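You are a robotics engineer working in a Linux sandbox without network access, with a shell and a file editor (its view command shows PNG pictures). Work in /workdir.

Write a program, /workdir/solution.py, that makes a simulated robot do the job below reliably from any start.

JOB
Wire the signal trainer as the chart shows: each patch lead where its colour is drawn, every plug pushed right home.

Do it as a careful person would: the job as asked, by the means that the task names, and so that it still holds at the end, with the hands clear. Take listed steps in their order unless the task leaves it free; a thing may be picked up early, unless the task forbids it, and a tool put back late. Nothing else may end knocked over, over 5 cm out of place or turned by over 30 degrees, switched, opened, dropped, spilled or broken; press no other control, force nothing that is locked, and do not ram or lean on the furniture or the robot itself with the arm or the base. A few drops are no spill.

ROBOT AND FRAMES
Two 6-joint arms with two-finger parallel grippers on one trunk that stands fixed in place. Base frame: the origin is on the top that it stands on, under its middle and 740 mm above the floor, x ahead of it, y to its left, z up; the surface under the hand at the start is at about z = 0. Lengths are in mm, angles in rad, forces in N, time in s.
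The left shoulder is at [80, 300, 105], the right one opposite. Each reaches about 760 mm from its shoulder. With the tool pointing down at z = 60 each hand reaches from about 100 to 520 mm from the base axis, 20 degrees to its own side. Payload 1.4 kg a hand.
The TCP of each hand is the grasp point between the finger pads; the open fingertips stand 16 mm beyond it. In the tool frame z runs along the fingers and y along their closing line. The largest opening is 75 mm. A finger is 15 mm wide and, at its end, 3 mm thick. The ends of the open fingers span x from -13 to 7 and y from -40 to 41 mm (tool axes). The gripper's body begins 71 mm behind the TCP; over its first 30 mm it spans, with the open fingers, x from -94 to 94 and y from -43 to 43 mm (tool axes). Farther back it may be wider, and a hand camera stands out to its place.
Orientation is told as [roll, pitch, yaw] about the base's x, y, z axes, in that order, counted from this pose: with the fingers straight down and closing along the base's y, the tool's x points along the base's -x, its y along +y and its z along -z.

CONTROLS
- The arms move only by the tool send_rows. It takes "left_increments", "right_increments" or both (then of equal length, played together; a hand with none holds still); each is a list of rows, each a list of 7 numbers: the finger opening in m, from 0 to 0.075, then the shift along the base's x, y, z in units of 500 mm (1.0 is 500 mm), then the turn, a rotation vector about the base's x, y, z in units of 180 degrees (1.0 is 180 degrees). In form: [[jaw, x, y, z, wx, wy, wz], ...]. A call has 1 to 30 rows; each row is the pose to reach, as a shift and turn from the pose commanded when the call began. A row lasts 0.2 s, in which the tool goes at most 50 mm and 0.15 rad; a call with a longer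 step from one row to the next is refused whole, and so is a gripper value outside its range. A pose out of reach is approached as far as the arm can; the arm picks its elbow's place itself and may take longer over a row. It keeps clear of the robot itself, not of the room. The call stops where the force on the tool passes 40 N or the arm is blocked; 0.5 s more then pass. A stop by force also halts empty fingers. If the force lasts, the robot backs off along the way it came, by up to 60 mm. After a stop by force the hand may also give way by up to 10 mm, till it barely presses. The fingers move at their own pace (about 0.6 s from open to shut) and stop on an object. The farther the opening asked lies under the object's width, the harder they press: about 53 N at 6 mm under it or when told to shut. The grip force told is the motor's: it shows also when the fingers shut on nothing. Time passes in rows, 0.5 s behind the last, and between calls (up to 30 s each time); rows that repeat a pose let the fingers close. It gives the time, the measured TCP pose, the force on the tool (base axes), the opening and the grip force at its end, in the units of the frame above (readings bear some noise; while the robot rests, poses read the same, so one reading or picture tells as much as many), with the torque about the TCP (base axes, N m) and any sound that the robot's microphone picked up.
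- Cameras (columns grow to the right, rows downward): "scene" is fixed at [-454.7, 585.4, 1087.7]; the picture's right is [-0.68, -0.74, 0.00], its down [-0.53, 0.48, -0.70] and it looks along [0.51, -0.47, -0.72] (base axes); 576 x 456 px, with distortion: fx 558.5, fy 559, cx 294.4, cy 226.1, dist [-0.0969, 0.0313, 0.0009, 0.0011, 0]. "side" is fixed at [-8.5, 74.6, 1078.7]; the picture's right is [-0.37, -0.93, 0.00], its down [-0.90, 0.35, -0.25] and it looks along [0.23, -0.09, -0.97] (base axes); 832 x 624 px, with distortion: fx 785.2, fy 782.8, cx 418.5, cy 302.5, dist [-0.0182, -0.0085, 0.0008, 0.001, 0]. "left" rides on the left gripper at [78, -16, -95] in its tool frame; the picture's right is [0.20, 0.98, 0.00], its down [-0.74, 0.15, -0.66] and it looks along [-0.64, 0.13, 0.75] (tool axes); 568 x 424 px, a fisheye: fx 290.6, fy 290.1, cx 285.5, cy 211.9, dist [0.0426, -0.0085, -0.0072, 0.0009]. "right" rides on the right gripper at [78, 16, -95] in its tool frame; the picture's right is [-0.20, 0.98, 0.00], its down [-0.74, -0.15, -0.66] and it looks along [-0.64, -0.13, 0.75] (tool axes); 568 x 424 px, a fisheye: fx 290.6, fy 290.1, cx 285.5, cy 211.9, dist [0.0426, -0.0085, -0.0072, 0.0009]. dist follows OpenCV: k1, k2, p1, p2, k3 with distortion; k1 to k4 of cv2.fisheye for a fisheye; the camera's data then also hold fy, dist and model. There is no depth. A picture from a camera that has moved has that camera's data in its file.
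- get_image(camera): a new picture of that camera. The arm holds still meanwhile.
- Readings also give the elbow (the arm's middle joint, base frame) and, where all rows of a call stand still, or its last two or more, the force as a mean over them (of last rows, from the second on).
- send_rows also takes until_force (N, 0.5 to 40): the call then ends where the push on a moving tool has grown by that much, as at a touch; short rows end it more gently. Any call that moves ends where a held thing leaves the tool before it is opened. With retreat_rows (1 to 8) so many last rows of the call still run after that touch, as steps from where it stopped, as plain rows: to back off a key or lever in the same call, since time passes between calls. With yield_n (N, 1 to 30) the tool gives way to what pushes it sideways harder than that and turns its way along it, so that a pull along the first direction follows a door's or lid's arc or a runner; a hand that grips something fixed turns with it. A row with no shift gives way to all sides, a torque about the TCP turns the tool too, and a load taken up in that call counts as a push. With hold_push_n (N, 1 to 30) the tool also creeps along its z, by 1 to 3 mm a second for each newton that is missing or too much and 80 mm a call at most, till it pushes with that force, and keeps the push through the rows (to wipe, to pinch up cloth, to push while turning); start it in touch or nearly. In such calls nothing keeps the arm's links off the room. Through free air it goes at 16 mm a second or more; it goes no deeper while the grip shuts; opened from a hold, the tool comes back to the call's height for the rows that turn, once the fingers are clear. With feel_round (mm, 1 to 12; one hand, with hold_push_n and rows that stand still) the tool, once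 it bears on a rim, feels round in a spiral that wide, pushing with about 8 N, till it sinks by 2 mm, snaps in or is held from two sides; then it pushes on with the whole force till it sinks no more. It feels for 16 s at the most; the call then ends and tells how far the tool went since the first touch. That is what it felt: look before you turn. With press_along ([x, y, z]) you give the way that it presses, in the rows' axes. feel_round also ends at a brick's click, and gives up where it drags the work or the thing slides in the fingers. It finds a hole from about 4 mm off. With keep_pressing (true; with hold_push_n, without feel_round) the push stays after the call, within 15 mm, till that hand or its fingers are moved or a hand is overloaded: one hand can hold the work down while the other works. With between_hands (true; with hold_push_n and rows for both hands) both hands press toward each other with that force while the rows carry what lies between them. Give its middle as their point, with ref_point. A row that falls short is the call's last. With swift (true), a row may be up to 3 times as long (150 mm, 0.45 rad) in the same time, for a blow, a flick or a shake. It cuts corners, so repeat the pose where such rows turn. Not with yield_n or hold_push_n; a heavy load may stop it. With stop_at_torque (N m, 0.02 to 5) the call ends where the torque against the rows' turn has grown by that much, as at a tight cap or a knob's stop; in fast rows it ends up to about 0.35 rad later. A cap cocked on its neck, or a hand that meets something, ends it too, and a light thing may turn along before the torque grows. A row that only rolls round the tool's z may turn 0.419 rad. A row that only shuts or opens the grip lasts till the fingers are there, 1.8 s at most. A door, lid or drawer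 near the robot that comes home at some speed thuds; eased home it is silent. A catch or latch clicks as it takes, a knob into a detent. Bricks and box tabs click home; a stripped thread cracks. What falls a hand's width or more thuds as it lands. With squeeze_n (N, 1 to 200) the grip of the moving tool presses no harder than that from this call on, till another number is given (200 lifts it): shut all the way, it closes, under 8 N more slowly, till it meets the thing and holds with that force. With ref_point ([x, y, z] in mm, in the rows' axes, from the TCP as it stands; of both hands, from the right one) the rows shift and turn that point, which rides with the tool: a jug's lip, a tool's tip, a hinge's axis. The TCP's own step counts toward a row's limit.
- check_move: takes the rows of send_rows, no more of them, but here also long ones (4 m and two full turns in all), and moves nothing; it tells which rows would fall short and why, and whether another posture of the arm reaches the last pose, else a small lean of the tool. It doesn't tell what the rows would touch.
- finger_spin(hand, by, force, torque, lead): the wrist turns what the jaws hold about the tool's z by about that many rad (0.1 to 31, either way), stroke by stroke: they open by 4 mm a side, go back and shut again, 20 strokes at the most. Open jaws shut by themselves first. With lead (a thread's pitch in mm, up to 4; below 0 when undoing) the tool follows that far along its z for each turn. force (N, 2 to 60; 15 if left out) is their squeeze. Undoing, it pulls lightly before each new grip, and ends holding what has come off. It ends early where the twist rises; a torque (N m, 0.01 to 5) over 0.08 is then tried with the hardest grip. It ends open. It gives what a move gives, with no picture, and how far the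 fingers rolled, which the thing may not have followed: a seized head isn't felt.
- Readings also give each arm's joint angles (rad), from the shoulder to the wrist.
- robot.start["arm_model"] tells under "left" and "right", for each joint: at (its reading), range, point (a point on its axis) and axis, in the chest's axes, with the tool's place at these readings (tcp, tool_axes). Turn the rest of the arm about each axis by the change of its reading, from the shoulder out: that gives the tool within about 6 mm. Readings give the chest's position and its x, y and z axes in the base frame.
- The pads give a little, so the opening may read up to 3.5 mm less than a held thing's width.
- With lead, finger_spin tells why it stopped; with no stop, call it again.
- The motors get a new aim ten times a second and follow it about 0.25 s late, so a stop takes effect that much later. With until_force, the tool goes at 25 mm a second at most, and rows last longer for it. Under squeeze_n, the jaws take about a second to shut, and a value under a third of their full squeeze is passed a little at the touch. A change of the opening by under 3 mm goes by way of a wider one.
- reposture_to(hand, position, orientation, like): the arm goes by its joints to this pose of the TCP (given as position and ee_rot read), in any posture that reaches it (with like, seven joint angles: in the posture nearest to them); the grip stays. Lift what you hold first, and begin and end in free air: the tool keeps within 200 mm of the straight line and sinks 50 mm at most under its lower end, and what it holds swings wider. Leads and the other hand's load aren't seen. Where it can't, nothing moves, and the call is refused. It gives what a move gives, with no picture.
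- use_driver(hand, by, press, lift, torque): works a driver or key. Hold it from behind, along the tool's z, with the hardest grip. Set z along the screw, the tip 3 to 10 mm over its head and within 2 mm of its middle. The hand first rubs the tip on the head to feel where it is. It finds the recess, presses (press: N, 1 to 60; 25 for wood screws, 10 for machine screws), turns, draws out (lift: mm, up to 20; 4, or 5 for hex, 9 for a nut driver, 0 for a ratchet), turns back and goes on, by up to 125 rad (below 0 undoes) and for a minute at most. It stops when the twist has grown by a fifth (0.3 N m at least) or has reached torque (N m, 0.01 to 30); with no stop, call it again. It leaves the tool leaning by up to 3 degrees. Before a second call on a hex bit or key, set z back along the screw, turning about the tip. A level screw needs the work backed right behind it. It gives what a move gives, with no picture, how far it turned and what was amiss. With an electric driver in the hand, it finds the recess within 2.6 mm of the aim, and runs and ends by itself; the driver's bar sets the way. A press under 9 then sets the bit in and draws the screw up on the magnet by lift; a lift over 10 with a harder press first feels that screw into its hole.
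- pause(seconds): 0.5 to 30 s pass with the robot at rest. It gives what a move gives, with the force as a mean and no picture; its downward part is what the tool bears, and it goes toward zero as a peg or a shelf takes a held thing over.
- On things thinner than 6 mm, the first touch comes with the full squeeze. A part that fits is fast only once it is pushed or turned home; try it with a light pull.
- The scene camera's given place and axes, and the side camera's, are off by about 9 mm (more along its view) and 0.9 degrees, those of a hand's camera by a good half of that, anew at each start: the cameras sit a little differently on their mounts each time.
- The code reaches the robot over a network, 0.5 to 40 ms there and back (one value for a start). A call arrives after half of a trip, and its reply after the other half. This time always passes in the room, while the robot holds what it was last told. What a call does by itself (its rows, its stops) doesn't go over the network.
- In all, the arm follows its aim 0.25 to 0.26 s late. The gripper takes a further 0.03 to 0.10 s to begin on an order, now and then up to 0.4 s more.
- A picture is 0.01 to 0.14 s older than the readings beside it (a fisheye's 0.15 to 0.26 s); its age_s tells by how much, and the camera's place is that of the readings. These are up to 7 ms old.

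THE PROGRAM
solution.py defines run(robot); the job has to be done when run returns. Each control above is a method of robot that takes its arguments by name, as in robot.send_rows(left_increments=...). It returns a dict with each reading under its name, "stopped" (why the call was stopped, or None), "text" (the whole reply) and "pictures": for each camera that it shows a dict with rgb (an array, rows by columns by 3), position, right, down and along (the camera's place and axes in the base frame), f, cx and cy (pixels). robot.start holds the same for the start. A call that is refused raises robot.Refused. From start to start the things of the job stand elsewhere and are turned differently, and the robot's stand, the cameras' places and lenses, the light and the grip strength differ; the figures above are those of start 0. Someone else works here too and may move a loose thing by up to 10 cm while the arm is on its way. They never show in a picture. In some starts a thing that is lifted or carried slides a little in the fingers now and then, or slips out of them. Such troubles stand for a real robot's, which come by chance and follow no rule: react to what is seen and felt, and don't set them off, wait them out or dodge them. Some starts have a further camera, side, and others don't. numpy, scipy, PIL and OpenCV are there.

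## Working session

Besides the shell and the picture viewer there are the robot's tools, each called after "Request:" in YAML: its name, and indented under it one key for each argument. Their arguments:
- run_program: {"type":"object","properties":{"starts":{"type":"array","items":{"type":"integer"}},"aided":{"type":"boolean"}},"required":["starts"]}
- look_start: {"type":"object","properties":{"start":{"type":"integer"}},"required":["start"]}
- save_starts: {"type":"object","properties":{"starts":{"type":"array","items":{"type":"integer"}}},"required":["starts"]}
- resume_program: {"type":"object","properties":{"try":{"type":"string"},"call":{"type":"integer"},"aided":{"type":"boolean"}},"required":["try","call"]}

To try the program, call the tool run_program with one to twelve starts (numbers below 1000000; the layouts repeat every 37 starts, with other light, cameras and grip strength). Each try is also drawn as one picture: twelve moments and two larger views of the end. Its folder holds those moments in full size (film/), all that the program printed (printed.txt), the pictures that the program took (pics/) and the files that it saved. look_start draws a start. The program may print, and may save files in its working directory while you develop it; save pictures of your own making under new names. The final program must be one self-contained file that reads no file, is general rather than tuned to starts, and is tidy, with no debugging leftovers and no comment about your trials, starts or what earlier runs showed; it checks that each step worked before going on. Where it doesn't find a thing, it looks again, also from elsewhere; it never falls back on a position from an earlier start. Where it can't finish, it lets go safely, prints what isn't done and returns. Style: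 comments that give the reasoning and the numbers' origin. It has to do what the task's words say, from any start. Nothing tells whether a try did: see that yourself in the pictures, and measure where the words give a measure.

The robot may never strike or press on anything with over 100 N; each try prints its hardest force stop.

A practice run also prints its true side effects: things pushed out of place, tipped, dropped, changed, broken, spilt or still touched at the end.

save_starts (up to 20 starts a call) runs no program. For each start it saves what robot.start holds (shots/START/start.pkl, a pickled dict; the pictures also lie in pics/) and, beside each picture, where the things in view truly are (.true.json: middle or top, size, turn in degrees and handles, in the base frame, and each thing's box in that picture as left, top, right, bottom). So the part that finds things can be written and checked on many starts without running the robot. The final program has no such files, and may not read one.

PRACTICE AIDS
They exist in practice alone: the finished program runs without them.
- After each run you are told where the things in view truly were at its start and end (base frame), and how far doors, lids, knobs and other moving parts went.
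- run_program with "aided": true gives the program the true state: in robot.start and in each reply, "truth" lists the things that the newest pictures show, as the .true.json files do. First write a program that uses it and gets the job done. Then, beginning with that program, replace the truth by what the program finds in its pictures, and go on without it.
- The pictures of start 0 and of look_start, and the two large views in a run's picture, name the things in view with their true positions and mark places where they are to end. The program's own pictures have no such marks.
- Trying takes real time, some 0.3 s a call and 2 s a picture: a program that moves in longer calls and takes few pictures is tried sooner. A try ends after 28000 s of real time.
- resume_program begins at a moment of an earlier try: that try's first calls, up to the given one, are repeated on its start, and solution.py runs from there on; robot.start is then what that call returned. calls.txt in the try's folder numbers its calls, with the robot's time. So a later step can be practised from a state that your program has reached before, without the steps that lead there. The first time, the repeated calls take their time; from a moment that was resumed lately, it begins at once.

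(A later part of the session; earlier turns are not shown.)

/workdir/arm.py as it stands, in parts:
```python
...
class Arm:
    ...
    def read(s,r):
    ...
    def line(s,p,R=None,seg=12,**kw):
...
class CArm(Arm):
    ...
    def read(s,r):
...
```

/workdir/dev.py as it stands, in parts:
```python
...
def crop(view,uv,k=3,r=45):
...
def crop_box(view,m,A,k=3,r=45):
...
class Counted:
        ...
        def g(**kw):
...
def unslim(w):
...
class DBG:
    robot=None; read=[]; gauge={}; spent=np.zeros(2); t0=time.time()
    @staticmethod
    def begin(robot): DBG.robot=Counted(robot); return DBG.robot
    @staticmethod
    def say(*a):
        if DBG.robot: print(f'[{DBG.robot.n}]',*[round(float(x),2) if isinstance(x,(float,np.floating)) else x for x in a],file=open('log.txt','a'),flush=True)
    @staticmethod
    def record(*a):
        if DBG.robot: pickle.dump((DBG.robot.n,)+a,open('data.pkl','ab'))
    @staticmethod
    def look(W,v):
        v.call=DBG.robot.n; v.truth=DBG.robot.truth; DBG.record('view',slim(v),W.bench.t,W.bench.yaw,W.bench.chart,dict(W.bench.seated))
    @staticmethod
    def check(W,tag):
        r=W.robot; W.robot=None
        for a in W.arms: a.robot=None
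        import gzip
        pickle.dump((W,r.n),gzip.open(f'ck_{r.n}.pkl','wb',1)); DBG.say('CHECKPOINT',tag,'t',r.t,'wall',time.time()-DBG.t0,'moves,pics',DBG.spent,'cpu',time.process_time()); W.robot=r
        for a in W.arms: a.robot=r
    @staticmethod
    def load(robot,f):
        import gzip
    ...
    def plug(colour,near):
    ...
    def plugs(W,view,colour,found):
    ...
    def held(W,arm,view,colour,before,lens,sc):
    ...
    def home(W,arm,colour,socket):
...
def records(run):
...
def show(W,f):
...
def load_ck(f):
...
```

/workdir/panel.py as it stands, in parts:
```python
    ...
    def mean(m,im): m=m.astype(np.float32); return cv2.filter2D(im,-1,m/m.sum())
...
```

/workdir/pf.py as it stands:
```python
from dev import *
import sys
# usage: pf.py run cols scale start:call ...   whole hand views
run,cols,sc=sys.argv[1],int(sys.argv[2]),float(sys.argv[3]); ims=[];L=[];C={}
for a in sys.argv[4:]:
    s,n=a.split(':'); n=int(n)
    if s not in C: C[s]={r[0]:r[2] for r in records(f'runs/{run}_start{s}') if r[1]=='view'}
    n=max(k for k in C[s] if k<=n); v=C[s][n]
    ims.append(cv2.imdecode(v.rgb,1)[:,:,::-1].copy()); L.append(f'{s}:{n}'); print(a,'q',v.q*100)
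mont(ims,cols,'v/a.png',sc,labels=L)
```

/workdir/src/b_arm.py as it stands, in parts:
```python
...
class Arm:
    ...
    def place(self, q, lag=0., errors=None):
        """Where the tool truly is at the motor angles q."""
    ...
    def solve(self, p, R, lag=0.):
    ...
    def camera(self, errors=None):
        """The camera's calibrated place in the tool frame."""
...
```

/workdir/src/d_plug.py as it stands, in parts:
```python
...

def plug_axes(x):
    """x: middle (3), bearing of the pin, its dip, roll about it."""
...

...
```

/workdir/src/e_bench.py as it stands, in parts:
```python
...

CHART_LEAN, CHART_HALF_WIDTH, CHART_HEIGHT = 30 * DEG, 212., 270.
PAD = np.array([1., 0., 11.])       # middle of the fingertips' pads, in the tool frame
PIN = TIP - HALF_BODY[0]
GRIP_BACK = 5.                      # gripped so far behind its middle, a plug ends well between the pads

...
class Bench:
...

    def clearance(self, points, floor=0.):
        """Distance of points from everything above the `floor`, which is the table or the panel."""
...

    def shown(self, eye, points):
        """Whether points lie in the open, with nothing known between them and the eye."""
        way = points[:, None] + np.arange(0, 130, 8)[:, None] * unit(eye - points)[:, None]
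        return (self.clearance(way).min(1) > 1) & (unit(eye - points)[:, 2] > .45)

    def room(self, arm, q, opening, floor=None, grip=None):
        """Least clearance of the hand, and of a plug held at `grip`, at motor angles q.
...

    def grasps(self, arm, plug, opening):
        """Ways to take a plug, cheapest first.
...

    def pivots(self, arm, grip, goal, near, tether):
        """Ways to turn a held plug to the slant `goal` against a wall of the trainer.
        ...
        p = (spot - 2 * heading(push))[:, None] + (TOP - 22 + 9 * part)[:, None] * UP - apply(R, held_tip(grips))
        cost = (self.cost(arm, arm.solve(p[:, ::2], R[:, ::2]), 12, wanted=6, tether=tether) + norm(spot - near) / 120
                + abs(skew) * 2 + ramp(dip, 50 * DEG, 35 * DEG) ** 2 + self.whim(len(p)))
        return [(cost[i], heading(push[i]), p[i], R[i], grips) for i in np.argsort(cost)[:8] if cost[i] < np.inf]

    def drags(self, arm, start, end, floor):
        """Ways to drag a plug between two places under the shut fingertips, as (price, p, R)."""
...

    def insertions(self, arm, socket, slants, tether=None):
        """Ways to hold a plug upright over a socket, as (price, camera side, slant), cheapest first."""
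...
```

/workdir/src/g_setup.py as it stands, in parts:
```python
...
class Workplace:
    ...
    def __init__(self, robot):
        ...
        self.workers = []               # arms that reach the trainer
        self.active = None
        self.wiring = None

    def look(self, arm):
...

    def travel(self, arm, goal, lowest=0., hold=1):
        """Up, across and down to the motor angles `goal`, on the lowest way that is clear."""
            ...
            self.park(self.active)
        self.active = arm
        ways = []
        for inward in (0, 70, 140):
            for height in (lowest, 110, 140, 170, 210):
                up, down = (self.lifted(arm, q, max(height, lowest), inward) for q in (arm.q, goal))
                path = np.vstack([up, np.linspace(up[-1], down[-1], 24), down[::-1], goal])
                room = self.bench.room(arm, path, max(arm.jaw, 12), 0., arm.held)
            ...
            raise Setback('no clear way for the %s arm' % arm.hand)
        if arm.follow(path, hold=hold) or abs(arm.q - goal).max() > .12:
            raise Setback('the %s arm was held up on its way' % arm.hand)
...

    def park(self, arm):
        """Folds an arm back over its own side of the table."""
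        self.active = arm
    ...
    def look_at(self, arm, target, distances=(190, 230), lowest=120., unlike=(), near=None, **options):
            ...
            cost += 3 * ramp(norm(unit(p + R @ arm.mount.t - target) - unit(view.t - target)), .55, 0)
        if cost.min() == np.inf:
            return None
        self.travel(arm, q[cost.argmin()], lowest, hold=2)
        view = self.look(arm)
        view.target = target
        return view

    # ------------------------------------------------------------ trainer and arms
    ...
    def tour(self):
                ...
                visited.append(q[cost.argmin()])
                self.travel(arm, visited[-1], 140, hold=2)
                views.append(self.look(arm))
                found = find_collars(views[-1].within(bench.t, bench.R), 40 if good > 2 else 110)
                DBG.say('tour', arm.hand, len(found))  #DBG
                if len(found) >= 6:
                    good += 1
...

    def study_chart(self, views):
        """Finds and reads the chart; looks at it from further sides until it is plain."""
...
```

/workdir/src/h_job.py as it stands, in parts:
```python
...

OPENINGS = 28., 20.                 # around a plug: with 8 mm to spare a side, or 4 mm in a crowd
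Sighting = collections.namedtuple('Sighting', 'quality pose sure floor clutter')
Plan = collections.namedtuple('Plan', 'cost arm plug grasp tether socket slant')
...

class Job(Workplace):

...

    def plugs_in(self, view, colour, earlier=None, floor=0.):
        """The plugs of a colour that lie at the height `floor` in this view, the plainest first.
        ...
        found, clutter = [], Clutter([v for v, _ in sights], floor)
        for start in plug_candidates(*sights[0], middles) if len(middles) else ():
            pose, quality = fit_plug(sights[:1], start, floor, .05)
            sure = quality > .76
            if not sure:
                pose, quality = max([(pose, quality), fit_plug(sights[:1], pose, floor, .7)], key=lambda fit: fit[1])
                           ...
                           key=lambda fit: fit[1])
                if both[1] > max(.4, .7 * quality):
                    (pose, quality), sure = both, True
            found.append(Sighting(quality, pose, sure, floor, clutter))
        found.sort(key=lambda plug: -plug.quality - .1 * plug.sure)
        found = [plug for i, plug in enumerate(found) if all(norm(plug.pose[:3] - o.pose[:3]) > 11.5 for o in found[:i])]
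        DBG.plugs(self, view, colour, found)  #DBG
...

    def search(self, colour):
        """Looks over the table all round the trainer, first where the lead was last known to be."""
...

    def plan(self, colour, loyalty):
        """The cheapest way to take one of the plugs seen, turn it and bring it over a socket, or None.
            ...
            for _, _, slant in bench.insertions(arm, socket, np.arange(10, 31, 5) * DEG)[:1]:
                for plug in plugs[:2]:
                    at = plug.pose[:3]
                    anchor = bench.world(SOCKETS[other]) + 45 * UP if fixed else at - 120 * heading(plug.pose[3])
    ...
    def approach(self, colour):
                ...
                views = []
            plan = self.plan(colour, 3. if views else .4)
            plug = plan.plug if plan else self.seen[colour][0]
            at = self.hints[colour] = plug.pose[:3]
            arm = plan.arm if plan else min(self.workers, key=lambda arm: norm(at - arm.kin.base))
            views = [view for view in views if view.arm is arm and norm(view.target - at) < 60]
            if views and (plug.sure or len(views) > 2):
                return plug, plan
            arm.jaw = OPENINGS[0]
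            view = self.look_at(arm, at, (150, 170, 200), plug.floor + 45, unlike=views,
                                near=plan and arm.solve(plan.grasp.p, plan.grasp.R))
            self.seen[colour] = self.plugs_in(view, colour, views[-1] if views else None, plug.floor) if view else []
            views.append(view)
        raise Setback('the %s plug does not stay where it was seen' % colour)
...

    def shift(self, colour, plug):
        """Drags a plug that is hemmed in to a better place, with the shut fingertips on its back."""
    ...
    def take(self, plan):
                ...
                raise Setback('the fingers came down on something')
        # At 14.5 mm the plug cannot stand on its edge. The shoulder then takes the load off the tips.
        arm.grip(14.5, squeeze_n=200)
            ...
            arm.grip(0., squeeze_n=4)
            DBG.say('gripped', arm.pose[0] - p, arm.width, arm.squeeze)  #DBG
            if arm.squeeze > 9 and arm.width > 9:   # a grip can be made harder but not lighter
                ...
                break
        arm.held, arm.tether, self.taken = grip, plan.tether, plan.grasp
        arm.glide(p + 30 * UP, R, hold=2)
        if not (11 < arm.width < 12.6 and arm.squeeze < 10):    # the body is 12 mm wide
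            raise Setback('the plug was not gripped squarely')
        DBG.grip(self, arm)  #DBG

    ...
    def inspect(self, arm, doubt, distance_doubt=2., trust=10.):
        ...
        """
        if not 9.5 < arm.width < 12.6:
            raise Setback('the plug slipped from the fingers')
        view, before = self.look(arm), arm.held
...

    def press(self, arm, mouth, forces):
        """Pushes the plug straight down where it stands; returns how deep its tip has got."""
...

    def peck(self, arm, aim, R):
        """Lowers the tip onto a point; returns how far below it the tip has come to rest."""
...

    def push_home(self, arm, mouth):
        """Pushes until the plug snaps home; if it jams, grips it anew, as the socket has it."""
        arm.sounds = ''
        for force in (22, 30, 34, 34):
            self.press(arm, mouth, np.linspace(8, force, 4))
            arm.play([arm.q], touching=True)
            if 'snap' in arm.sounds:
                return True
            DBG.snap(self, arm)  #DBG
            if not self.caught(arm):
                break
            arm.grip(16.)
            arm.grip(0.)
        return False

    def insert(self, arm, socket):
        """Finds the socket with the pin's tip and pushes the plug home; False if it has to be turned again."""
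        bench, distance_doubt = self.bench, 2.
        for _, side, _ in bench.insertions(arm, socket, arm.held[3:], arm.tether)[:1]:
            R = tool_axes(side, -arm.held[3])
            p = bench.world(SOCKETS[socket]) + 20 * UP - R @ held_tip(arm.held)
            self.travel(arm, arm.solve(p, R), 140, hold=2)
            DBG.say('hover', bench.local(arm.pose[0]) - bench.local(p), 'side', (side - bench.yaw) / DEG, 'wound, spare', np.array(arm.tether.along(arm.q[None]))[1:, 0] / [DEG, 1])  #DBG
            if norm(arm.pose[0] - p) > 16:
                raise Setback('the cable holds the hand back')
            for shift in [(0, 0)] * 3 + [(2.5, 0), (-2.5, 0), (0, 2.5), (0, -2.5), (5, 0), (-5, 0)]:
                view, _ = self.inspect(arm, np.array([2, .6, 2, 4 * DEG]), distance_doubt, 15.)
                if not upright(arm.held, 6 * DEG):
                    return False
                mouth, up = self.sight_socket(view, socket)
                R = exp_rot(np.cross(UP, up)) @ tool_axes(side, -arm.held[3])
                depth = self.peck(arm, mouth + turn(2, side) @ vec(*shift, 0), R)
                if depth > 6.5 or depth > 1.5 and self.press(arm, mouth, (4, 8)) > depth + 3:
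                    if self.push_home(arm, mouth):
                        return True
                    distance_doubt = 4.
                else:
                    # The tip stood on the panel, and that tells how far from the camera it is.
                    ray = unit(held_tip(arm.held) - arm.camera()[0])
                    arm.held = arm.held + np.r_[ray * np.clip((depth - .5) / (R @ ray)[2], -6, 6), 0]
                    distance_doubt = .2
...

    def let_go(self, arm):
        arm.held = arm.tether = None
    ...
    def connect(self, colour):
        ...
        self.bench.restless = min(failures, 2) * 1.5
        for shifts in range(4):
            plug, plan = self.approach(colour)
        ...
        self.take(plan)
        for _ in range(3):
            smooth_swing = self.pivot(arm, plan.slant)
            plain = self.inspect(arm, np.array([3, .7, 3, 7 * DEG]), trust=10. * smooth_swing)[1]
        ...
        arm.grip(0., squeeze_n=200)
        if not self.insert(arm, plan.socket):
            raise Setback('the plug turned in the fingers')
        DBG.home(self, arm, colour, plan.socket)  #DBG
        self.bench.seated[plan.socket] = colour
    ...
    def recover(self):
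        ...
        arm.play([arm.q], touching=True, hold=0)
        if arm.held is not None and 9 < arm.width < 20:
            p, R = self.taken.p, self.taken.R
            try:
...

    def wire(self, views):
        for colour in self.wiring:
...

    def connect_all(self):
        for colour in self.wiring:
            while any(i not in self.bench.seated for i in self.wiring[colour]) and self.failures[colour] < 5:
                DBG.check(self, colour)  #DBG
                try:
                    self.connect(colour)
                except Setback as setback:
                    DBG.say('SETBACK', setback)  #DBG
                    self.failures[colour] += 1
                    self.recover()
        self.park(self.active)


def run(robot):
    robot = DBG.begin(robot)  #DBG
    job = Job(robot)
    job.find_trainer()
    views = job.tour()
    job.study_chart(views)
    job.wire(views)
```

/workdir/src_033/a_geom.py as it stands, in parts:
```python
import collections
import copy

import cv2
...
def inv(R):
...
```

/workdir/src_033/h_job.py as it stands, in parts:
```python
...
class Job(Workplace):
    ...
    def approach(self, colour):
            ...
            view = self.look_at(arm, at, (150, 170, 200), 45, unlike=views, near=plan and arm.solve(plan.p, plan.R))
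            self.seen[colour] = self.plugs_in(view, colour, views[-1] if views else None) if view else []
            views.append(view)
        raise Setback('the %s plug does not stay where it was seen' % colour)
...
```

View /workdir/v/a.png

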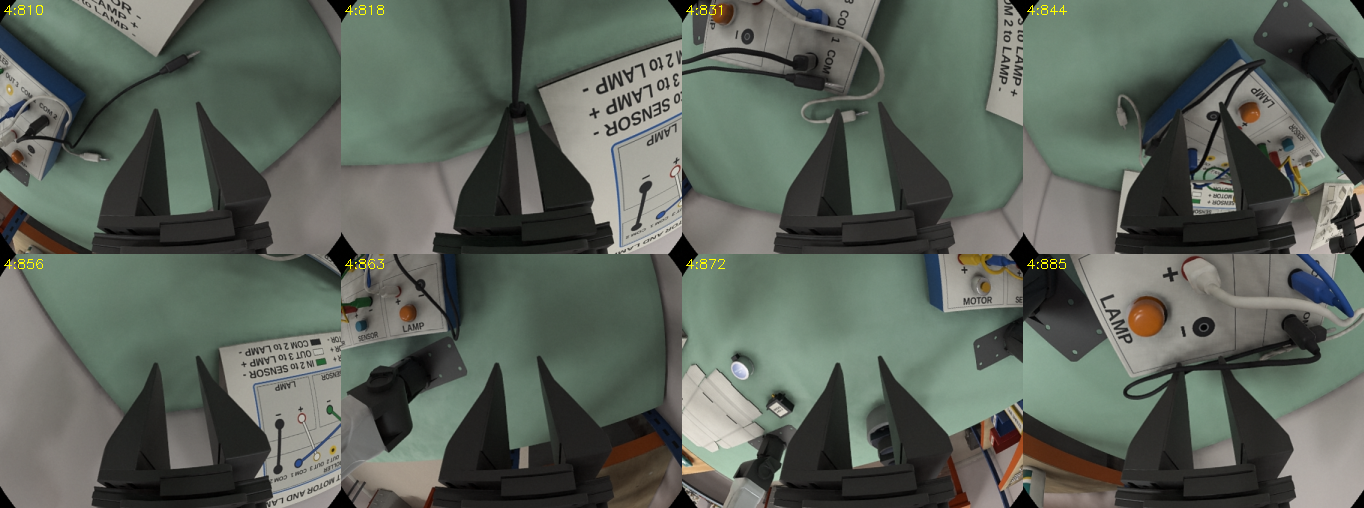

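```bash
cd /workdir && cat > ed1.py <<'E'
def edit(f,*pairs):
    s=open('src/'+f).read()
    for p in pairs:
        if len(p)==2:
            assert s.count(p[0])==1,(f,s.count(p[0]),p[0][:70]); s=s.replace(*p)
        else:
            assert s.count(p[0])==1,(f,s.count(p[0]),p[0][:70]); a=s.index(p[0]); b=s.index(p[1],a) if p[1] else len(s); s=s[:a]+p[2]+s[b:]
    open('src/'+f,'w').write(s)
E
python3 - <<'E'
from ed1 import edit
edit('e_bench.py',
("CHART_LEAN, CHART_HALF_WIDTH, CHART_HEIGHT = 30 * DEG, 212., 270.","CHART_LEAN, CHART_HALF_WIDTH, CHART_HEIGHT = 30.5 * DEG, 214., 270."),
("    def clearance(self, points, floor=0.):",'''    def floor(self, points):
        """Height of the surface under points: the panel or the table."""
        return TOP * (box_distance(self.local(points) * [1, 1, 0] + UP, *CASE) < 0)

    def clearance(self, points, floor=0.):'''),
("    def shown(self, eye, points):","    def room(",'''    def shown(self, eye, points):
        """Whether points lie in the open, with nothing known between them and the eye."""
        way = points[:, None] + np.arange(0, 130, 8)[:, None] * unit(eye - points)[:, None]
        return (self.clearance(way).min(1) > 1) & (unit(eye - points)[:, 2] > .45)

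'''),
("    def grasps(self, arm, plug, opening):","    def pivots(",'''    def straddles(self, arm, plug, opening, along, way, lean, roll, skew):
        """Poses of the open fingers about a plug, `along` mm ahead of its middle, and their prices."""
        pose = plug.pose
        R = turn(2, pose[3] + skew) @ turn(0, roll) @ tool_axes((way < 0) * np.pi, way * lean)
        # The fingertips go down to the floor, unless the plug hangs well above it.
        spot = pose[:3] + along * plug_axes(pose)[:, 0]
        height = max(plug.floor, spot[2] - 13) + tip_drop(R, 12)
        p = spot - R[:, :, 0] - R[:, :, 2] * ((spot[2] - R[:, 2, 0] - height) / R[:, 2, 2])[:, None]
        q = arm.solve(p[:, None] + np.array([0, 30])[:, None] * UP, R[:, None])
        tips = vec(*combos([-5, 1, 7], np.outer([-1, 1], np.linspace(min(10, opening / 2), opening / 2 + 4, 4)), 13))
        return p, R, (self.cost(arm, q, opening, floor=plug.floor) + self.whim(len(p))
                      + 25 * plug.clutter(p[:, None] + tips @ inv(R)).mean(1))

    def grasps(self, arm, plug, opening):
        """Ways to take a plug so that it can be turned upright, cheapest first.

        The slant is the pin's angle from the fingers' direction toward the camera side. The
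        hand leans over the plug's cable end if it can, so that little turning is left to do.
        """
        pose, wide = plug.pose, opening > 24
        way, lean, roll, skew = combos([1, -1], np.r_[-30:10:10, 10:41:5] * DEG, np.arange(-20, 21, 10) * DEG,
                                       np.array([-30, -15, 0, 15, 30] if wide else [0]) * DEG)
        p, R, cost = self.straddles(arm, plug, opening, -GRIP_BACK, way, lean, roll, skew)
        grip = np.c_[apply(inv(R), pose[:3] - p) * [1, 0, 1], way * (np.pi / 2 - pose[4] - lean)]
        cost += (ramp(abs(grip[:, 3]), 55 * DEG, 110 * DEG) * 4 + (roll / (13 * DEG)) ** 2
                 + (skew / (16 * DEG)) ** 2 + 1.5 * (not wide))
        cost[lean > np.where(way > 0, 31, 41) * DEG] = np.inf       # the fingers' sloping edge limits this
        return [Grasp(cost[i], p[i], R[i], grip[i], opening) for i in np.argsort(cost) if cost[i] < np.inf]

    def any_grasp(self, arm, plug):
        """The best way to get hold of a hemmed-in plug by its sleeve, its body or its pin."""
        way, lean, roll, skew = combos([1, -1], *[np.arange(-n, n + 1, 15) * DEG for n in (30, 30, 45)])
        found = []
        for along, opening, surcharge in ((-19, 20, 1), (-19, 13, 2.5), (-7, 28, 0), (-7, 20, 1.5), (7, 28, .3),
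                                          (7, 20, 1.8), (22, 20, 1.5), (22, 12, 3)):
            p, R, cost = self.straddles(arm, plug, opening, along, way, lean, roll, skew)
            cost += surcharge + (lean / .6) ** 2 + (roll / .4) ** 2 + (skew * 20 / opening / .45) ** 2
            found.append(Grasp(cost.min(), p[cost.argmin()], R[cost.argmin()], None, opening))
        return min(found, key=lambda grasp: grasp.cost)

    def clearings(self, arm, plug, grasp, anchor):
        """Where to lay down a plug so that it is easy to take, as (price, p, R, its pose there)."""
        at = plug.pose[:3]
        x, y, yaw = combos(np.arange(-240, 241, 20.), np.arange(-240, 241, 20.), np.arange(-60, 61, 30) * DEG)
        spots = at + vec(x, y, -plug.floor)
        along = spots[:, None] + np.array([-40, -15, 10, 35])[:, None] * heading(plug.pose[3] + yaw)[:, None]
        crowd = plug.clutter(along[:, :, None] + 18 * heading(np.arange(4) * np.pi / 2)).mean((1, 2))
        # The cable comes from the anchor and turns the plug round unless the pin points away from it.
        against = 1 - (unit(spots - anchor) * heading(plug.pose[3] + yaw)).sum(-1)
        cost = (8 * ramp(self.clearance(along).min(1), 65, 0) + 10 * crowd + norm(spots - at) / 80 + abs(yaw)
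                + against + 10 * ramp(norm(spots - anchor), 200, 280) + self.whim(len(spots)))
        best = np.argsort(np.where(norm(spots - at) > 30, cost, np.inf))[:150]
        p, R = spots[best] + apply(turn(2, yaw[best]), grasp.p - at), turn(2, yaw[best]) @ grasp.R
        cost = cost[best] + self.cost(arm, arm.solve(p, R)[:, None], grasp.opening, 20., 0.)
        found = []
        for i in np.argsort(cost)[:10]:
            laid = plug._replace(pose=np.r_[spots[best[i], :2], 6, plug.pose[3] + yaw[best[i]], 0, 0], floor=0., sure=False)
            then = min([again.cost for again in self.grasps(arm, laid, OPENINGS[0])[:1]] + [15])
            found.append((cost[i] + then, p[i], R[i], laid))
        return sorted((way for way in found if way[0] < np.inf), key=lambda way: way[0])

'''),
("+ norm(spot - near) / 120\n","+ (norm(spot - near) / 140) ** 2\n"),
("    def drags(","    def insertions(",""),
("GRIP_BACK = 5. ","OPENINGS = 28., 20.                 # around a plug: with 8 mm to spare a side, or 4 mm in a crowd\nGRIP_BACK = 5. "),
)
edit('g_setup.py',
("        ways = []\n        for inward in (0, 70, 140):",'''        line = np.linspace(arm.pose[0], arm.place(goal)[0], 12)
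        if norm(line[-1] - line[0]) > 50 and self.bench.floor(line).any():
            lowest = max(lowest, 135)   # over the arches of the cables
        ways = []
        for inward in (0, 70, 140):'''),
("        if arm.follow(path, hold=hold) or","\n    def park",'''        stopped = arm.follow(path, hold=hold)
        DBG.strain(self, arm)  #DBG
        if stopped and 'held thing' in stopped and arm.width > 9.5 and again:   # the plug only settled in the grip
            self.travel(arm, goal, lowest, hold, again=False)
        elif stopped or abs(arm.q - goal).max() > .12:
            raise Setback('the %s arm was held up on its way' % arm.hand)
'''),
("def travel(self, arm, goal, lowest=0., hold=1):","def travel(self, arm, goal, lowest=0., hold=1, again=True):"),
("        self.active = arm\n        self.travel(arm, np.array([.15","        self.active = None\n\n    def look_at",'''        self.active = arm
        for yaw, lean in ((.15, -.45), (.6, -.3), (.15, -.2)):
            with contextlib.suppress(Setback):
                self.travel(arm, np.array([yaw * np.sign(arm.kin.base[1]), lean, 1.85, 1.15, np.pi / 2, 0]), 170)
                break
'''),
("                self.travel(arm, visited[-1], 140, hold=2)\n",'''                try:
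                    self.travel(arm, visited[-1], 140, hold=2)
                except Setback:
                    continue
'''),
("    def study_chart(self, views):",None,'''    def study_chart(self):
        """Looks at the chart from several sides, until two views place it and it is plain to read."""
        bench, views, sights = self.bench, [], []
        for attempt in range(10):
            target = bench.world(vec(190, (0, 60, -60)[attempt % 3], CHART_MIDDLE - 15))
            arm = self.active if self.active in self.workers and attempt < 5 else self.workers[attempt % len(self.workers)]
            view = self.look_at(arm, target, (260, 300, 340), 150, unlike=views, tilts=(-75, -60, -45))
            if view:
                views.append(view)
                pose, contrast = find_chart(bench, view)
                DBG.say('chart', contrast)  #DBG
                if contrast > .38:      # a true fit gives 0.4 to 0.6
                    sights.append((pose, view))
            self.wiring = read_chart(sights) if len(sights) > (attempt < 5) else None
            if self.wiring:
                bench.chart = chart_foot(sights)
                DBG.say('chart', bench.local(bench.chart[0]), (bench.chart[1] - bench.yaw) / DEG, self.wiring)  #DBG
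                return
        raise Setback('the chart could not be read')
'''),
("        if cost.min() == np.inf:\n            return None\n        self.travel(arm, q[cost.argmin()], lowest, hold=2)\n        view = self.look(arm)\n        view.target = target\n        return view\n",
'''        for i in np.argsort(cost)[:3]:
            with contextlib.suppress(Setback):
                if cost[i] < np.inf:
                    self.travel(arm, q[i], lowest, hold=2)
                    view = self.look(arm)
                    view.target = target
                    return view
        return None
'''),
)
edit('a_geom.py',("import collections\n","import collections\nimport contextlib\n"))
E
grep -n "Clutter" src/*.py
```

```text
src/d_plug.py:45:class Clutter:
src/h_job.py:43:        found, clutter = [], Clutter([v for v, _ in sights], floor)
```

```bash
cd /workdir && python3 - <<'E'
from ed1 import edit
edit('d_plug.py',
("class Clutter:","def plug_axes",'''class Clutter:
    """Tells for points of the table or the panel how plainly a lead covers them in all of some views."""

    def __init__(self, bench, views):
        self.bench, self.maps = bench, []
        for view in views:
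            fits = np.array([colour_layers(view, colour)[..., 0] for colour in HUES]) * view.sight
            self.maps.append((view, np.dstack([fits.max(0), fits[:4].max(0)])))     # the panel is white and black

    def __call__(self, points):
        floor = self.bench.floor(points)
        points = points * [1, 1, 0] + (floor[..., None] + 6) * UP
        covered = np.min([ramp(sample(fits, view.project(points)), .3, .7) for view, fits in self.maps], 0)
        return np.where(floor > 0, covered[..., 1], covered[..., 0])


'''))
edit('h_job.py',
("OPENINGS = 28., 20. ","Sighting =",""),
("    def plugs_in(self, view, colour, earlier=None, floor=0.):","        for start in plug_candidates",'''    def plugs_in(self, view, colour, earlier=None):
        """The loose plugs of a colour in this view, the plainest first.

        A plug that is not plainly flat is only placed for sure with an earlier view from elsewhere.
        """
        bench, (x, y), starts = self.bench, np.round(view.t[:2]), []
        sights = [(v, colour_layers(v, colour) * np.dstack([v.sight] + [v.sight * 0 + 1] * 3)) for v in (view, earlier) if v]
        for floor in (0., TOP):
            spots = grid(x - 330, x + 330, y - 330, y + 330, 1., floor + 6)
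            filled = smooth(sample(sights[0][1], view.project(spots))[..., 0], 3)
            middles = spots[::3, ::3][(filled[::3, ::3] > .6) & (smooth(filled, 15)[::3, ::3] < .7)]
            middles = middles[(bench.floor(middles) == floor) & self.in_reach_of_lead(colour, middles)]
            middles = middles[bench.shown(view.t, middles)]
            starts += [(start, floor) for start in (plug_candidates(*sights[0], middles) if len(middles) else ())]
        found, clutter = [], Clutter(bench, [v for v, _ in sights])
'''),
("        for start in plug_candidates(*sights[0], middles) if len(middles) else ():","        for start, floor in starts:"),
("            found.append(Sighting(quality, pose, sure, floor, clutter))\n",
 "            if floor == 0 or bench.shown(view.t, pose[None, :3])[0]:    # not the lead's seated plug\n                found.append(Sighting(quality, pose, sure, floor, clutter))\n"),
("    def search(self, colour):","    def plan(",'''    def outlooks(self, spots):
        """Postures all over the bench, as (arm, motor angles, price, how well each spot shows)."""
        bench = self.bench
        targets = bench.world(grid(-250, 71, -300, 301, 80.).reshape(-1, 3))
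        for arm in self.workers:
            lens = arm.mount.at(*arm.camera())
            lens.arm, lens.width = arm, 4.
            sight = cv2.erode(open_sight(lens), np.ones((41, 41)), borderValue=0)
            for target in targets[[norm(spots - target).min() < 70 for target in targets]]:
                q, cost = bench.viewpoints(arm, target, (210, 260), 135, tilts=(-30, -15, 0, 15))
                for i in np.argsort(cost + 2 * bench.random.random(len(q)))[:3]:
                    if cost[i] < np.inf:
                        p, R = arm.place(q[i])
                        eye = p + R @ lens.t
                        shows = sample(sight, lens.project((spots - p) @ R)) * ramp(norm(spots - eye), 380, 260)
                        shows[shows > 0] *= bench.shown(eye, spots[shows > 0])
                        yield arm, q[i], cost[i], shows

    def search(self, colour):
        """Looks for a loose plug, each time from where the most shows that has not been seen yet."""
        bench = self.bench
        spots = bench.world(grid(-400, 260, -420, 421, 16.).reshape(-1, 3))
        spots[:, 2] = bench.floor(spots) + 6
        spots = spots[self.in_reach_of_lead(colour, spots) & (bench.clearance(spots) > 3)]
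        # Likely places are where the plug was last known to be, and near the trainer.
        unseen = ((.15 + ramp(norm(spots - self.hints.get(colour, bench.t)), 200, 0))
                  * (1 + 2 * ramp(box_distance(bench.local(spots), *CASE), 120, 0)))
        outlooks = list(self.outlooks(spots))
        for _ in range(min(10, len(outlooks))):
            arm, q, _, shows = outlooks.pop(np.argmax([
                shows @ unseen / (1 + .15 * cost + .1 * norm(q - arm.q) + .3 * (arm is not self.active))
                for arm, q, cost, shows in outlooks]))
            arm.jaw = 4.
            with contextlib.suppress(Setback):
                self.travel(arm, q, 135, hold=2)
                self.seen[colour] = self.plugs_in(self.look(arm), colour)
                if self.seen[colour]:
                    return
                unseen *= 1 - .85 * shows
        raise Setback('no loose %s plug was found' % colour)

'''),
("self.plugs_in(view, colour, views[-1] if views else None, plug.floor) if view else []\n            views.append(view)",
 "self.plugs_in(view, colour, views[-1] if views else None) if view else []\n            views += [view] if view else []"),
("    def shift(self, colour, plug):","        # At 14.5 mm",'''    def hover(self, arm, plug, grasp):
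        """Brings the open fingers over a plug and looks once more.

        Returns the grasp, moved with the plug, or None if the plug is not there any more.
        """
        bench, (_, p, R, _, arm.jaw) = self.bench, grasp
        # The way down passes the trainer's edge, so it keeps aside if that is near.
        aside = np.vstack([0 * UP, 7 * heading(np.arange(8) * np.pi / 4)])
        room = bench.room(arm, arm.solve(p + aside[:, None] + np.array([[30], [50]]) * UP, R), arm.jaw, plug.floor)
        self.travel(arm, arm.solve(p + 30 * UP + aside[np.argmax(np.minimum(room.min(1), 9) - norm(aside) / 20)], R), hold=2)
        view = self.look(arm)
        layers = colour_layers(view, self.colour)

        def fit(x, blur):
            poses = plug.pose + x @ np.eye(6)[[0, 1, 3]]
            return plug_fit(view, layers, poses[:, :3], plug_axes(poses), blur,
                            lambda points: sample(view.sight, view.project(points)))

        def score(x, blur):
            support, length = fit(x, blur)
            return support - .2 * length - ((x / [3, 3, .15]) ** 2).sum(1)
        x = optimise(score, np.zeros(3), [3, 3, .15])
        quality = np.divide(*np.add(fit(x[None], 1.5), [[0], [10]]))[0]
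        DBG.say('over it', x * [1, 1, 1 / DEG], 'q %.2f of %.2f' % (quality, plug.quality))  #DBG
        DBG.box(view, plug.pose + x @ np.eye(6)[[0, 1, 3]], 'over')  #DBG
        if quality < .5 * plug.quality or norm(x[:2]) > 8 or abs(x[2]) > 20 * DEG:
            return None
        at, swing = plug.pose[:3], turn(2, x[2])
        moved = grasp._replace(p=at + vec(x[0], x[1], 0) + swing @ (p - at), R=swing @ R)
        q = arm.solve(moved.p, moved.R)
        return moved if arm.kin.margin(q) > .02 and bench.room(arm, q, arm.jaw, plug.floor) > -2 else grasp

    def lower(self, arm, plug, grasp):
        """Lowers the open fingers about a plug, till their tips are on the floor if it lies there."""
        _, p, R, _, opening = grasp
        touch = p + (tip_drop(R, opening) - tip_drop(R, 12)) * UP
        arm.follow(np.vstack([arm.straight(touch + 17 * UP, R), arm.solve(touch + 7 * UP, R)]), step=7)
        DBG.say('down', arm.pose[0] - touch, arm.force)  #DBG
        if (arm.pose[0] - touch)[2] < 17:
            arm.glide(touch - 8 * UP * (p[2] - tip_drop(R, 12) < plug.floor + 4), R, step=7)
            DBG.say('down', arm.pose[0] - touch, arm.force)  #DBG
        if (arm.pose[0] - touch)[2] > 5.5:
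            raise Setback('the fingers came down on something')

    def relocate(self, colour, plug):
        """Takes a hemmed-in plug as it can be had and lays it down in the open."""
        bench, at, options = self.bench, plug.pose[:3], []
        seated = [i for i in self.wiring[colour] if i in bench.seated]
        anchor = bench.world(SOCKETS[seated[0]]) if seated else at - 120 * heading(plug.pose[3])
        for arm in self.workers:
            grasp = bench.any_grasp(arm, plug)
            for price, *way in bench.clearings(arm, plug, grasp, anchor)[:1] if grasp.cost < np.inf else ():
                options.append((2 * grasp.cost + price + 2 * (arm is not self.active), arm, grasp, *way))
        if not options:
            raise Setback('the %s plug lies where the hands cannot get at it' % colour)
        price, arm, grasp, p, R, laid = min(options, key=lambda option: option[0])
        DBG.say('== MOVE', colour, arm.hand, 'cost', grasp.cost, price, 'at', bench.local(at), 'to', bench.local(laid.pose[:3]), 'open', grasp.opening, 'along', (grasp.p + grasp.R @ PAD - at) @ plug_axes(plug.pose)[:, 0])  #DBG
        self.seen[colour] = [plug._replace(sure=False)]
        grasp = self.hover(arm, plug, grasp) or self.failures[colour] % 2 and grasp
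        if not grasp:
            return
        self.lower(arm, plug, grasp)
        arm.play([arm.q], touching=True, hold=0)
        arm.grip(0., squeeze_n=25)
        arm.glide(grasp.p + 20 * UP, grasp.R, step=10)
        DBG.say('got', arm.width, arm.squeeze)  #DBG
        if arm.width < 1.5:
            raise Setback('the fingers missed the plug')
        self.travel(arm, arm.solve(p + 18 * UP, R), 45)
        arm.glide(p + 2 * UP, R, step=7)
        self.let_go(arm)
        self.seen[colour] = [laid]

    def take(self, arm, plug, grasp):
        """Grips a lying plug so lightly that it can still be turned between the pads."""
        self.seen[self.colour] = [other._replace(sure=False) for other in self.seen[self.colour] if other is not plug]
        self.lower(arm, plug, grasp)
'''),
("            DBG.say('gripped', arm.pose[0] - p,","            DBG.say('gripped', arm.pose[0] - grasp.p,"),
("        arm.held, arm.tether, self.taken = grip, plan.tether, plan.grasp\n","        DBG.grip",'''        arm.held, self.taken = grasp.grip, grasp
        arm.glide(grasp.p + 30 * UP, grasp.R, hold=2)
        if arm.squeeze > 10 or not holding(arm):
            raise Setback('the plug was not gripped by its body')
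'''),
("class Job(Workplace):",'''def holding(arm):
    """Whether the fingers hold a plug's body: 12 mm across its sides, 16 across its corners."""
    return 9.5 < arm.width < 16.8


class Job(Workplace):'''),
("        if not 9.5 < arm.width < 12.6:\n","        if not holding(arm):\n"),
("    def press(self, arm, mouth, forces):","    def peck(",'''    def depth(self, arm, mouth):
        """How far the pin's tip is under the socket's mouth."""
        p, R = arm.pose
        return (mouth - p - R @ held_tip(arm.held))[2]

    def press(self, arm, mouth, forces):
        """Pushes the plug straight down where it stands, with one force after another till it snaps."""
        (p, R), tip = arm.pose, held_tip(arm.held)
        goal = p - UP * np.clip(PIN - self.depth(arm, mouth), 0, 12)
        for force in forces:
            snapped = 'snap' in arm.sounds
            arm.play([arm.pushing(goal, R, -force * UP, tip)], step=4, touching=True)
            DBG.say('press', force, arm.pose[0] + arm.pose[1] @ tip - mouth, arm.force, arm.sounds)  #DBG
            if snapped:
                break
        return self.depth(arm, mouth)

'''),
("    def push_home(self, arm, mouth):","    def let_go(",'''    def push_home(self, arm, mouth):
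        """Pushes until the plug snaps home. If it jams, it is gripped anew, as the socket has it.

        If it still resists, a cable is under its shoulder, and more force would only hide that.
        """
        for attempt in range(2):
            self.press(arm, mouth, range(8, 21, 2))
            arm.play([arm.q], touching=True)
            if 'snap' in arm.sounds:
                return True
            DBG.stuck(self, arm, mouth)  #DBG
            if attempt or not self.caught(arm):
                return False
            arm.grip(17.)
            arm.grip(0.)

    def withdraw(self, arm, mouth):
        """Pulls the pin out of the socket, if it is in."""
        (p, R), tip = arm.pose, held_tip(arm.held)
        goal = p + UP * (max(self.depth(arm, mouth), 0) + 6)
        for force in (0, 4, 8, 12, 17, 23, 30):
            arm.play([arm.pushing(goal, R, force * UP, tip)], step=6, touching=True)
            DBG.say('pull', force, self.depth(arm, mouth), arm.force)  #DBG
            if self.depth(arm, mouth) < -2:
                return

    def rub(self, arm, mouth, R, radii, step):
        """Leads the pin's tip round the socket on the panel, through radii a twelfth of a turn apart.

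        The way is drawn in where something stands in it. Ends, with True, where the tip drops in.
        """
        bench, tip = self.bench, R @ held_tip(arm.held)
        out = heading(bench.random.uniform(0, 2 * np.pi) + np.arange(len(radii)) * np.pi / 6) * radii[:, None]
        spots = mouth + np.linspace(1, .4, 5)[:, None, None] * out
        free = ((bench.room(arm, arm.solve(spots - tip, R), 12, TOP, arm.held) > -2)
                & (box_distance(bench.local(spots) * [1, 1, .5], *CASE) < -5))
        free[-1] = True
        spots = spots[free.argmax(0), np.arange(len(radii))]
        arm.glide(spots[0] + 7 * UP - tip, R, step=6)
        # Aimed 5 mm under the surface, the tip bears on it with 2 to 4 N.
        for part in np.array_split(spots, len(spots) * 4 // (step * 4) or 1):
            arm.follow(arm.solve(part - 5 * UP - tip, R), step=step, touching=True)
            DBG.say('rub', arm.pose[0] + arm.pose[1] @ held_tip(arm.held) - mouth, 'aim', part[-1] - mouth)  #DBG
            if self.depth(arm, mouth) > 3 and self.caught(arm):
                return True
        return False

    def insert(self, arm, socket):
        """Finds the socket with the pin's tip and pushes the plug home."""
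        bench, distance_doubt, misses, sweeps = self.bench, 2., 0, 0
        for _, side, _ in bench.insertions(arm, socket, arm.held[3:], arm.tether)[:1]:
            R = tool_axes(side, -arm.held[3])
            p = bench.world(SOCKETS[socket]) + 20 * UP - R @ held_tip(arm.held)
            self.travel(arm, arm.solve(p, R), 140, hold=2)
            DBG.say('hover', bench.local(arm.pose[0]) - bench.local(p), 'side', (side - bench.yaw) / DEG, 'wound, spare', np.array(arm.tether.along(arm.q[None]))[1:, 0] / [DEG, 1])  #DBG
            if norm(arm.pose[0] - p) > 16:
                raise Setback('the cable holds the hand back')
            while misses < 7 and sweeps < 6:
                view, _ = self.inspect(arm, np.array([2, .6, 2, 4 * DEG]), distance_doubt, 15.)
                if not upright(arm.held, 6 * DEG):
                    raise Setback('the plug turned in the fingers')
                mouth, up = self.sight_socket(view, socket)
                R = exp_rot(np.cross(UP, up)) @ tool_axes(side, -arm.held[3])
                arm.sounds = ''
                depth = self.peck(arm, mouth, R)
                found = depth > 6.5 or depth > 1.5 and self.press(arm, mouth, [8]) > depth + 3
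                if not found:
                    # The tip stood on the panel, and that tells how far from the camera it is.
                    ray = unit(held_tip(arm.held) - arm.camera()[0])
                    arm.held = arm.held + np.r_[ray * np.clip((depth - .5) / (R @ ray)[2], -6, 6), 0]
                    distance_doubt, misses = .2, misses + 1
                    found = misses in (2, 4, 6) and self.rub(arm, mouth, R, np.linspace(3, 11, 30), 3)
                if found and self.push_home(arm, mouth):
                    return
                self.withdraw(arm, mouth)
                if found or misses in (3, 5):
                    DBG.say('== SWEEP', socket, sweeps)  #DBG
                    self.rub(arm, mouth, R, np.minimum(7 + 3 * np.arange(20), 22 + 6 * (sweeps % 3)), 8)
                    distance_doubt, sweeps = 2., sweeps + 1
                    self.withdraw(arm, mouth)
                arm.glide(mouth + 20 * UP - R @ held_tip(arm.held), R, hold=2)
        raise Setback('the plug did not go into socket %s' % LABELS[socket])

'''),
("        for shifts in range(4):","        for _ in range(3):\n            smooth_swing",'''        moves = doubts = 0
        while True:
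            plug, plan = self.approach(colour)
            if plan and plan.grasp.cost < (7, 10, 15, 99)[moves]:
                DBG.say('== PLAN', colour, plan.socket, plan.arm.hand, 'cost', plan.grasp.cost, plan.cost, 'slant', plan.grasp.grip[3] / DEG, 'at', self.bench.local(plug.pose[:3]), 'open', plan.grasp.opening, 'roll', plan.grasp.R[2, 1] / DEG)  #DBG
                # If a plug does not show well from right above twice over, the fingers will tell.
                grasp = self.hover(plan.arm, plug, plan.grasp) or doubts and plan.grasp
                if grasp:
                    break
                doubts += 1
            elif moves < 3:
                self.relocate(colour, plug)
                moves += 1
            else:
                raise Setback('the %s plug lies where the hands cannot take it' % colour)
        arm = plan.arm
        self.take(arm, plug, grasp)
        arm.tether = plan.tether
'''),
("        if not self.insert(arm, plan.socket):\n            raise Setback('the plug turned in the fingers')\n","        self.insert(arm, plan.socket)\n"),
("        if arm.held is not None and 9 < arm.width < 20:\n","    def wire(",'''        if arm.held is not None and holding(arm):
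            p, R = self.taken.p, self.taken.R
            with contextlib.suppress(Setback):
                self.travel(arm, arm.solve(p + UP * max(8, 8 - (p + R @ held_tip(arm.held))[2]), R))
        if arm.held is not None:
            self.hints[self.colour] = arm.pose[0] * [1, 1, 0]
        self.let_go(arm)

'''),
("    def connect_all(self):",None,'''    def connect_all(self):
        # Leads between the middle sockets go first, before other cables lie across these. The black
        # and the white one are the hardest to see on the panel and go last.
        order = sorted(self.wiring, key=lambda colour: (
            ['black', 'white'].index(colour) if colour in ('black', 'white') else -1,
            abs(SOCKETS[list(self.wiring[colour]), 1]).sum()))
        for patience in (4, 8):
            for colour in order:
                while any(i not in self.bench.seated for i in self.wiring[colour]) and self.failures[colour] < patience:
                    DBG.check(self, colour)  #DBG
                    try:
                        self.connect(colour)
                    except Setback as setback:
                        DBG.say('SETBACK', setback)  #DBG
                        DBG.outside(self)  #DBG
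                        self.failures[colour] += 1
                        self.recover()
        DBG.say('== DONE', len(self.bench.seated), 't', DBG.robot.t)  #DBG
        self.survey()
        self.park(self.active)

    def survey(self):
        views = []
        for y in (80, 0, -80, 60, -60, 0):
            target = self.bench.world(vec(-33, y, TOP))
            arm = min(self.workers, key=lambda arm: norm(target - arm.kin.base) + 80 * (arm is not self.active))
            arm.jaw = 4.
            view = self.look_at(arm, target, (190, 230), 135, unlike=views)
            views += [view] if view else []


def run(robot):
    robot = DBG.begin(robot)  #DBG
    job = Job(robot)
    job.find_trainer()
    views = job.tour()
    job.study_chart()
    job.wire(views)
'''),
("len(spots) * 4 // (step * 4) or 1","len(spots) // step"),
)
s=open('dev.py').read()
s=s.replace("    @staticmethod\n    def grip(W,arm):",'''    @staticmethod
    def box(view,pose,tag):
        if DBG.robot: cv2.imwrite(f'{tag}_{DBG.robot.n:03d}.png',crop_box(view,pose[:3],plug_axes(pose),2,55))
    @staticmethod
    def outside(W):
        for k in ('side','scene'):
            if k in W.robot.start['pictures']: W.robot.get_image(camera=k)
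        DBG.say('outside')
    shots=0
    @staticmethod
    def strain(W,arm):
        if arm.strain.max()>.022:
            DBG.say('strain',(arm.strain*1e3).round(),'q',arm.q*100,'F',arm.force); DBG.record('strain',{k:v for k,v in arm.reply.items() if k not in('pictures','truth')})
            if DBG.shots<3 and arm.strain.max()>.035: DBG.shots+=1; DBG.outside(W)
    @staticmethod
    def stuck(W,arm,mouth):
        v=W.look(arm); t=DBG.plug(W.colour,mouth); DBG.say('STUCK',t and (t[0][2],t[1]))
        cv2.imwrite(f'stuck_{DBG.robot.n:03d}.png',crop(v,v.project(mouth+8*UP),2,60)[0][...,::-1])
    @staticmethod
    def grip(W,arm):''')
s=s.replace("        r=W.robot; W.robot=None\n","        if W.robot.t>CAP: DBG.say('== CAP',len(W.bench.seated)); raise Cap()\n        r=W.robot; W.robot=None\n")
s+='''
CAP=1500
class Cap(BaseException): pass
_run=run
def run(robot):
    try: _run(robot)
    except Cap: pass
'''
open('dev.py','w').write(s)
E
cat > t26.py <<'E'
from dev import *
# offline smoke test of the planners on a recorded state
W=load_ck(sorted(glob.glob('runs/034_start9/ck_4*.pkl'))[2]); b=W.bench
R=[r for r in records('runs/034_start9') if r[1]=='view']
v=unslim([r for r in R if r[0]==416][0][2]); v.arm=W.arms[1]
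t=time.time(); P=W.plugs_in(v,'white'); print([show(W,p) for p in P],time.time()-t)
for arm in W.workers:
    t=time.time(); g=b.any_grasp(arm,P[0]); print(arm.hand,g.cost,g.opening,time.time()-t)
    if g.cost<np.inf: c=b.clearings(arm,P[0],g,b.world(SOCKETS[12])); print([(round(x[0],1),b.local(x[3].pose[:3])) for x in c[:3]],time.time()-t)
spots=b.world(grid(-400,260,-420,421,16.).reshape(-1,3)); spots[:,2]=b.floor(spots)+6; spots=spots[W.in_reach_of_lead('white',spots)&(b.clearance(spots)>3)]
t=time.time(); O=list(W.outlooks(spots)); print(len(spots),len(O),time.time()-t); S=np.array([o[3] for o in O]); print('never',(S.max(0)<.3).mean()); u=np.ones(len(spots))
for k in range(10): i=(S@u).argmax(); u*=1-.85*S[i]; print(round(u.mean(),2),end=' ')
E
python3 t26.py
```

```text
['q0.78! [-121 -156    7] 174', 'q0.52 [   9 -110   59] -139 d5 r17', 'q0.51 [-38  27  58] 44 d1 r-5'] 1.654195785522461
right 3.477208858313225 20 0.47933006286621094
[(np.float64(4.3), array([-201.4, -195.7,    6. ])), (np.float64(4.4), array([-221.4, -195.7,    6. ])), (np.float64(4.8), array([-161.5, -215.9,    6. ]))] 1.3872044086456299
943 102 0.7736635208129883
never 0.026511134676564158
0.78 0.63 0.49 0.39 0.31 0.26 0.2 0.17 0.14 0.12 
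```

```bash
cd /workdir && nproc && cat > t27.py <<'E'
from dev import *
import sys
from multiprocessing import Pool
cv2.setNumThreads(1)
def job(s):
    d=f'runs/{sys.argv[1]}_start{s}'; W=load_ck(sorted(glob.glob(d+'/ck_*.pkl'))[0]); b=W.bench; out=[]
    R=[r for r in records(d) if r[1]=='view' and r[2].width>20 and r[0]>100]
    if s=='2': R=[r for r in R if 274<=r[0]<=287]+R
    for r in R[:3]+R[3::max(1,len(R)//6)]:
        v=unslim(r[2]); v.arm=W.arms[r[2].hand=='right']; b.seated=r[6]
        for c in HUES:
            W.in_reach_of_lead=lambda c,p:b.floor(p)>0
            for p in W.plugs_in(v,c)[:1]:
                T=[np.array(t['centre']) for t in v.truth or [] if t['name']==c+' banana plug' and 20<t['tilt']<160]
                out.append((c,s,r[0],round(p.quality,2),p.sure,any(norm(t-p.pose[:3])<20 for t in T),b.local(p.pose[:3]).round()))
    return out
with Pool(8) as P: O=sum(P.map(job,sys.argv[2:]),[])
for c in HUES:
    X=sorted([o for o in O if o[0]==c],key=lambda o:-o[3]); print(c,len(X),['%s:%d %.2f%s'%(o[1],o[2],o[3],'T'*o[5]) for o in X[:9]])
E
time OMP_NUM_THREADS=1 python3 t27.py 034 1 2 3 4 5 9 11 13
```

```text
2
red 1 ['4:833 0.69']
yellow 3 ['2:281 0.66T', '2:274 0.60T', '5:171 0.49']
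blue 2 ['4:892 0.69', '1:566 0.64']
green 3 ['4:863 0.72', '4:833 0.71', '4:892 0.60']
white 42 ['5:243 0.66', '11:188 0.64', '9:594 0.62', '1:867 0.59', '4:833 0.59', '11:564 0.59', '13:108 0.59', '13:419 0.59', '3:271 0.58']
black 3 ['4:892 0.64', '5:243 0.51', '1:517 0.50']
real	1m30.812s
user	2m51.331s
sys	0m6.834s
```

```bash
cd /workdir && python3 - <<'E'
from ed1 import edit
edit('h_job.py',
("            sure = quality > .76\n","            sure = quality > .76 and floor == 0\n"),
("                if both[1] > max(.4, .7 * quality):\n","                if both[1] > max(.5 if floor else .4, .7 * quality):\n"),
("            if floor == 0 or bench.shown(view.t, pose[None, :3])[0]:    # not the lead's seated plug\n",
 "            # On the panel, seated plugs, cables and print can pass for a lying plug in any one view.\n            if floor == 0 or (bench.shown(view.t, pose[None, :3])[0] and (sure or not earlier)\n                              and quality > (.68 if colour == 'white' else .52)):\n"),
("        found.sort(key=lambda plug: -plug.quality - .1 * plug.sure)\n","        found.sort(key=lambda plug: .3 * (plug.floor > 0 and not plug.sure) - plug.quality - .1 * plug.sure)\n"),
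('''        """Looks for a loose plug, each time from where the most shows that has not been seen yet."""''','''        """Yields the plugs seen in one view after another, each showing the most that has not been seen yet."""'''),
("        for _ in range(min(10, len(outlooks))):","        for _ in range(min(12, len(outlooks))):"),
("                self.seen[colour] = self.plugs_in(self.look(arm), colour)\n","\n    def plan(",'''                view = self.look(arm)
                unseen *= 1 - .85 * shows
                yield self.plugs_in(view, colour)
'''),
("        views = []\n        for attempt in range(7):","            plan = self.plan(",'''        views, search = [], filter(None, self.search(colour))
        for attempt in range(12):
            if not self.seen.get(colour):
                self.seen[colour], views = next(search, None), []
            if not self.seen[colour]:
                raise Setback('no loose %s plug was found' % colour)
'''),
("            at = self.hints[colour] = plug.pose[:3]\n","            at = plug.pose[:3]\n"),
("            if views and (plug.sure or len(views) > 2):\n","            if views and (plug.sure or len(views) > 2):\n                self.hints[colour] = at\n"),
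("            for view in views:\n                self.seen[colour] = self.plugs_in(view, colour)\n                if self.seen[colour]:\n",
 "            for view in views:\n                self.seen[colour] = [plug for plug in self.plugs_in(view, colour) if plug.floor == 0]\n                if self.seen[colour]:\n"),
("                for plug in plugs[:2]:\n","                for plug in [plug for plug in plugs[:2] if plug.floor <= plugs[0].floor]:\n"),
)
E
python3 t26.py | head -1; python3 pf.py 034 4 .6 4:833 4:892 4:863 1:566 >/dev/null; sed -n '/def approach/,/does not stay/p' src/h_job.py
```

```text
['q0.78! [-121 -156    7] 174'] 1.49153733253479
    def approach(self, colour):
        """Finds a loose plug and looks at it from close by till its pose is sure.

        Returns the plug and the plan for it, if there is one.
        """
        views, search = [], filter(None, self.search(colour))
        for attempt in range(12):
            if not self.seen.get(colour):
                self.seen[colour], views = next(search, None), []
            if not self.seen[colour]:
                raise Setback('no loose %s plug was found' % colour)
            plan = self.plan(colour, 3. if views else .4)
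            plug = plan.plug if plan else self.seen[colour][0]
            at = plug.pose[:3]
            arm = plan.arm if plan else min(self.workers, key=lambda arm: norm(at - arm.kin.base))
            views = [view for view in views if view.arm is arm and norm(view.target - at) < 60]
            if views and (plug.sure or len(views) > 2):
                self.hints[colour] = at
                return plug, plan
            arm.jaw = OPENINGS[0]
            view = self.look_at(arm, at, (150, 170, 200), plug.floor + 45, unlike=views,
                                near=plan and arm.solve(plan.grasp.p, plan.grasp.R))
            self.seen[colour] = self.plugs_in(view, colour, views[-1] if views else None) if view else []
            views += [view] if view else []
        raise Setback('the %s plug does not stay where it was seen' % colour)
```

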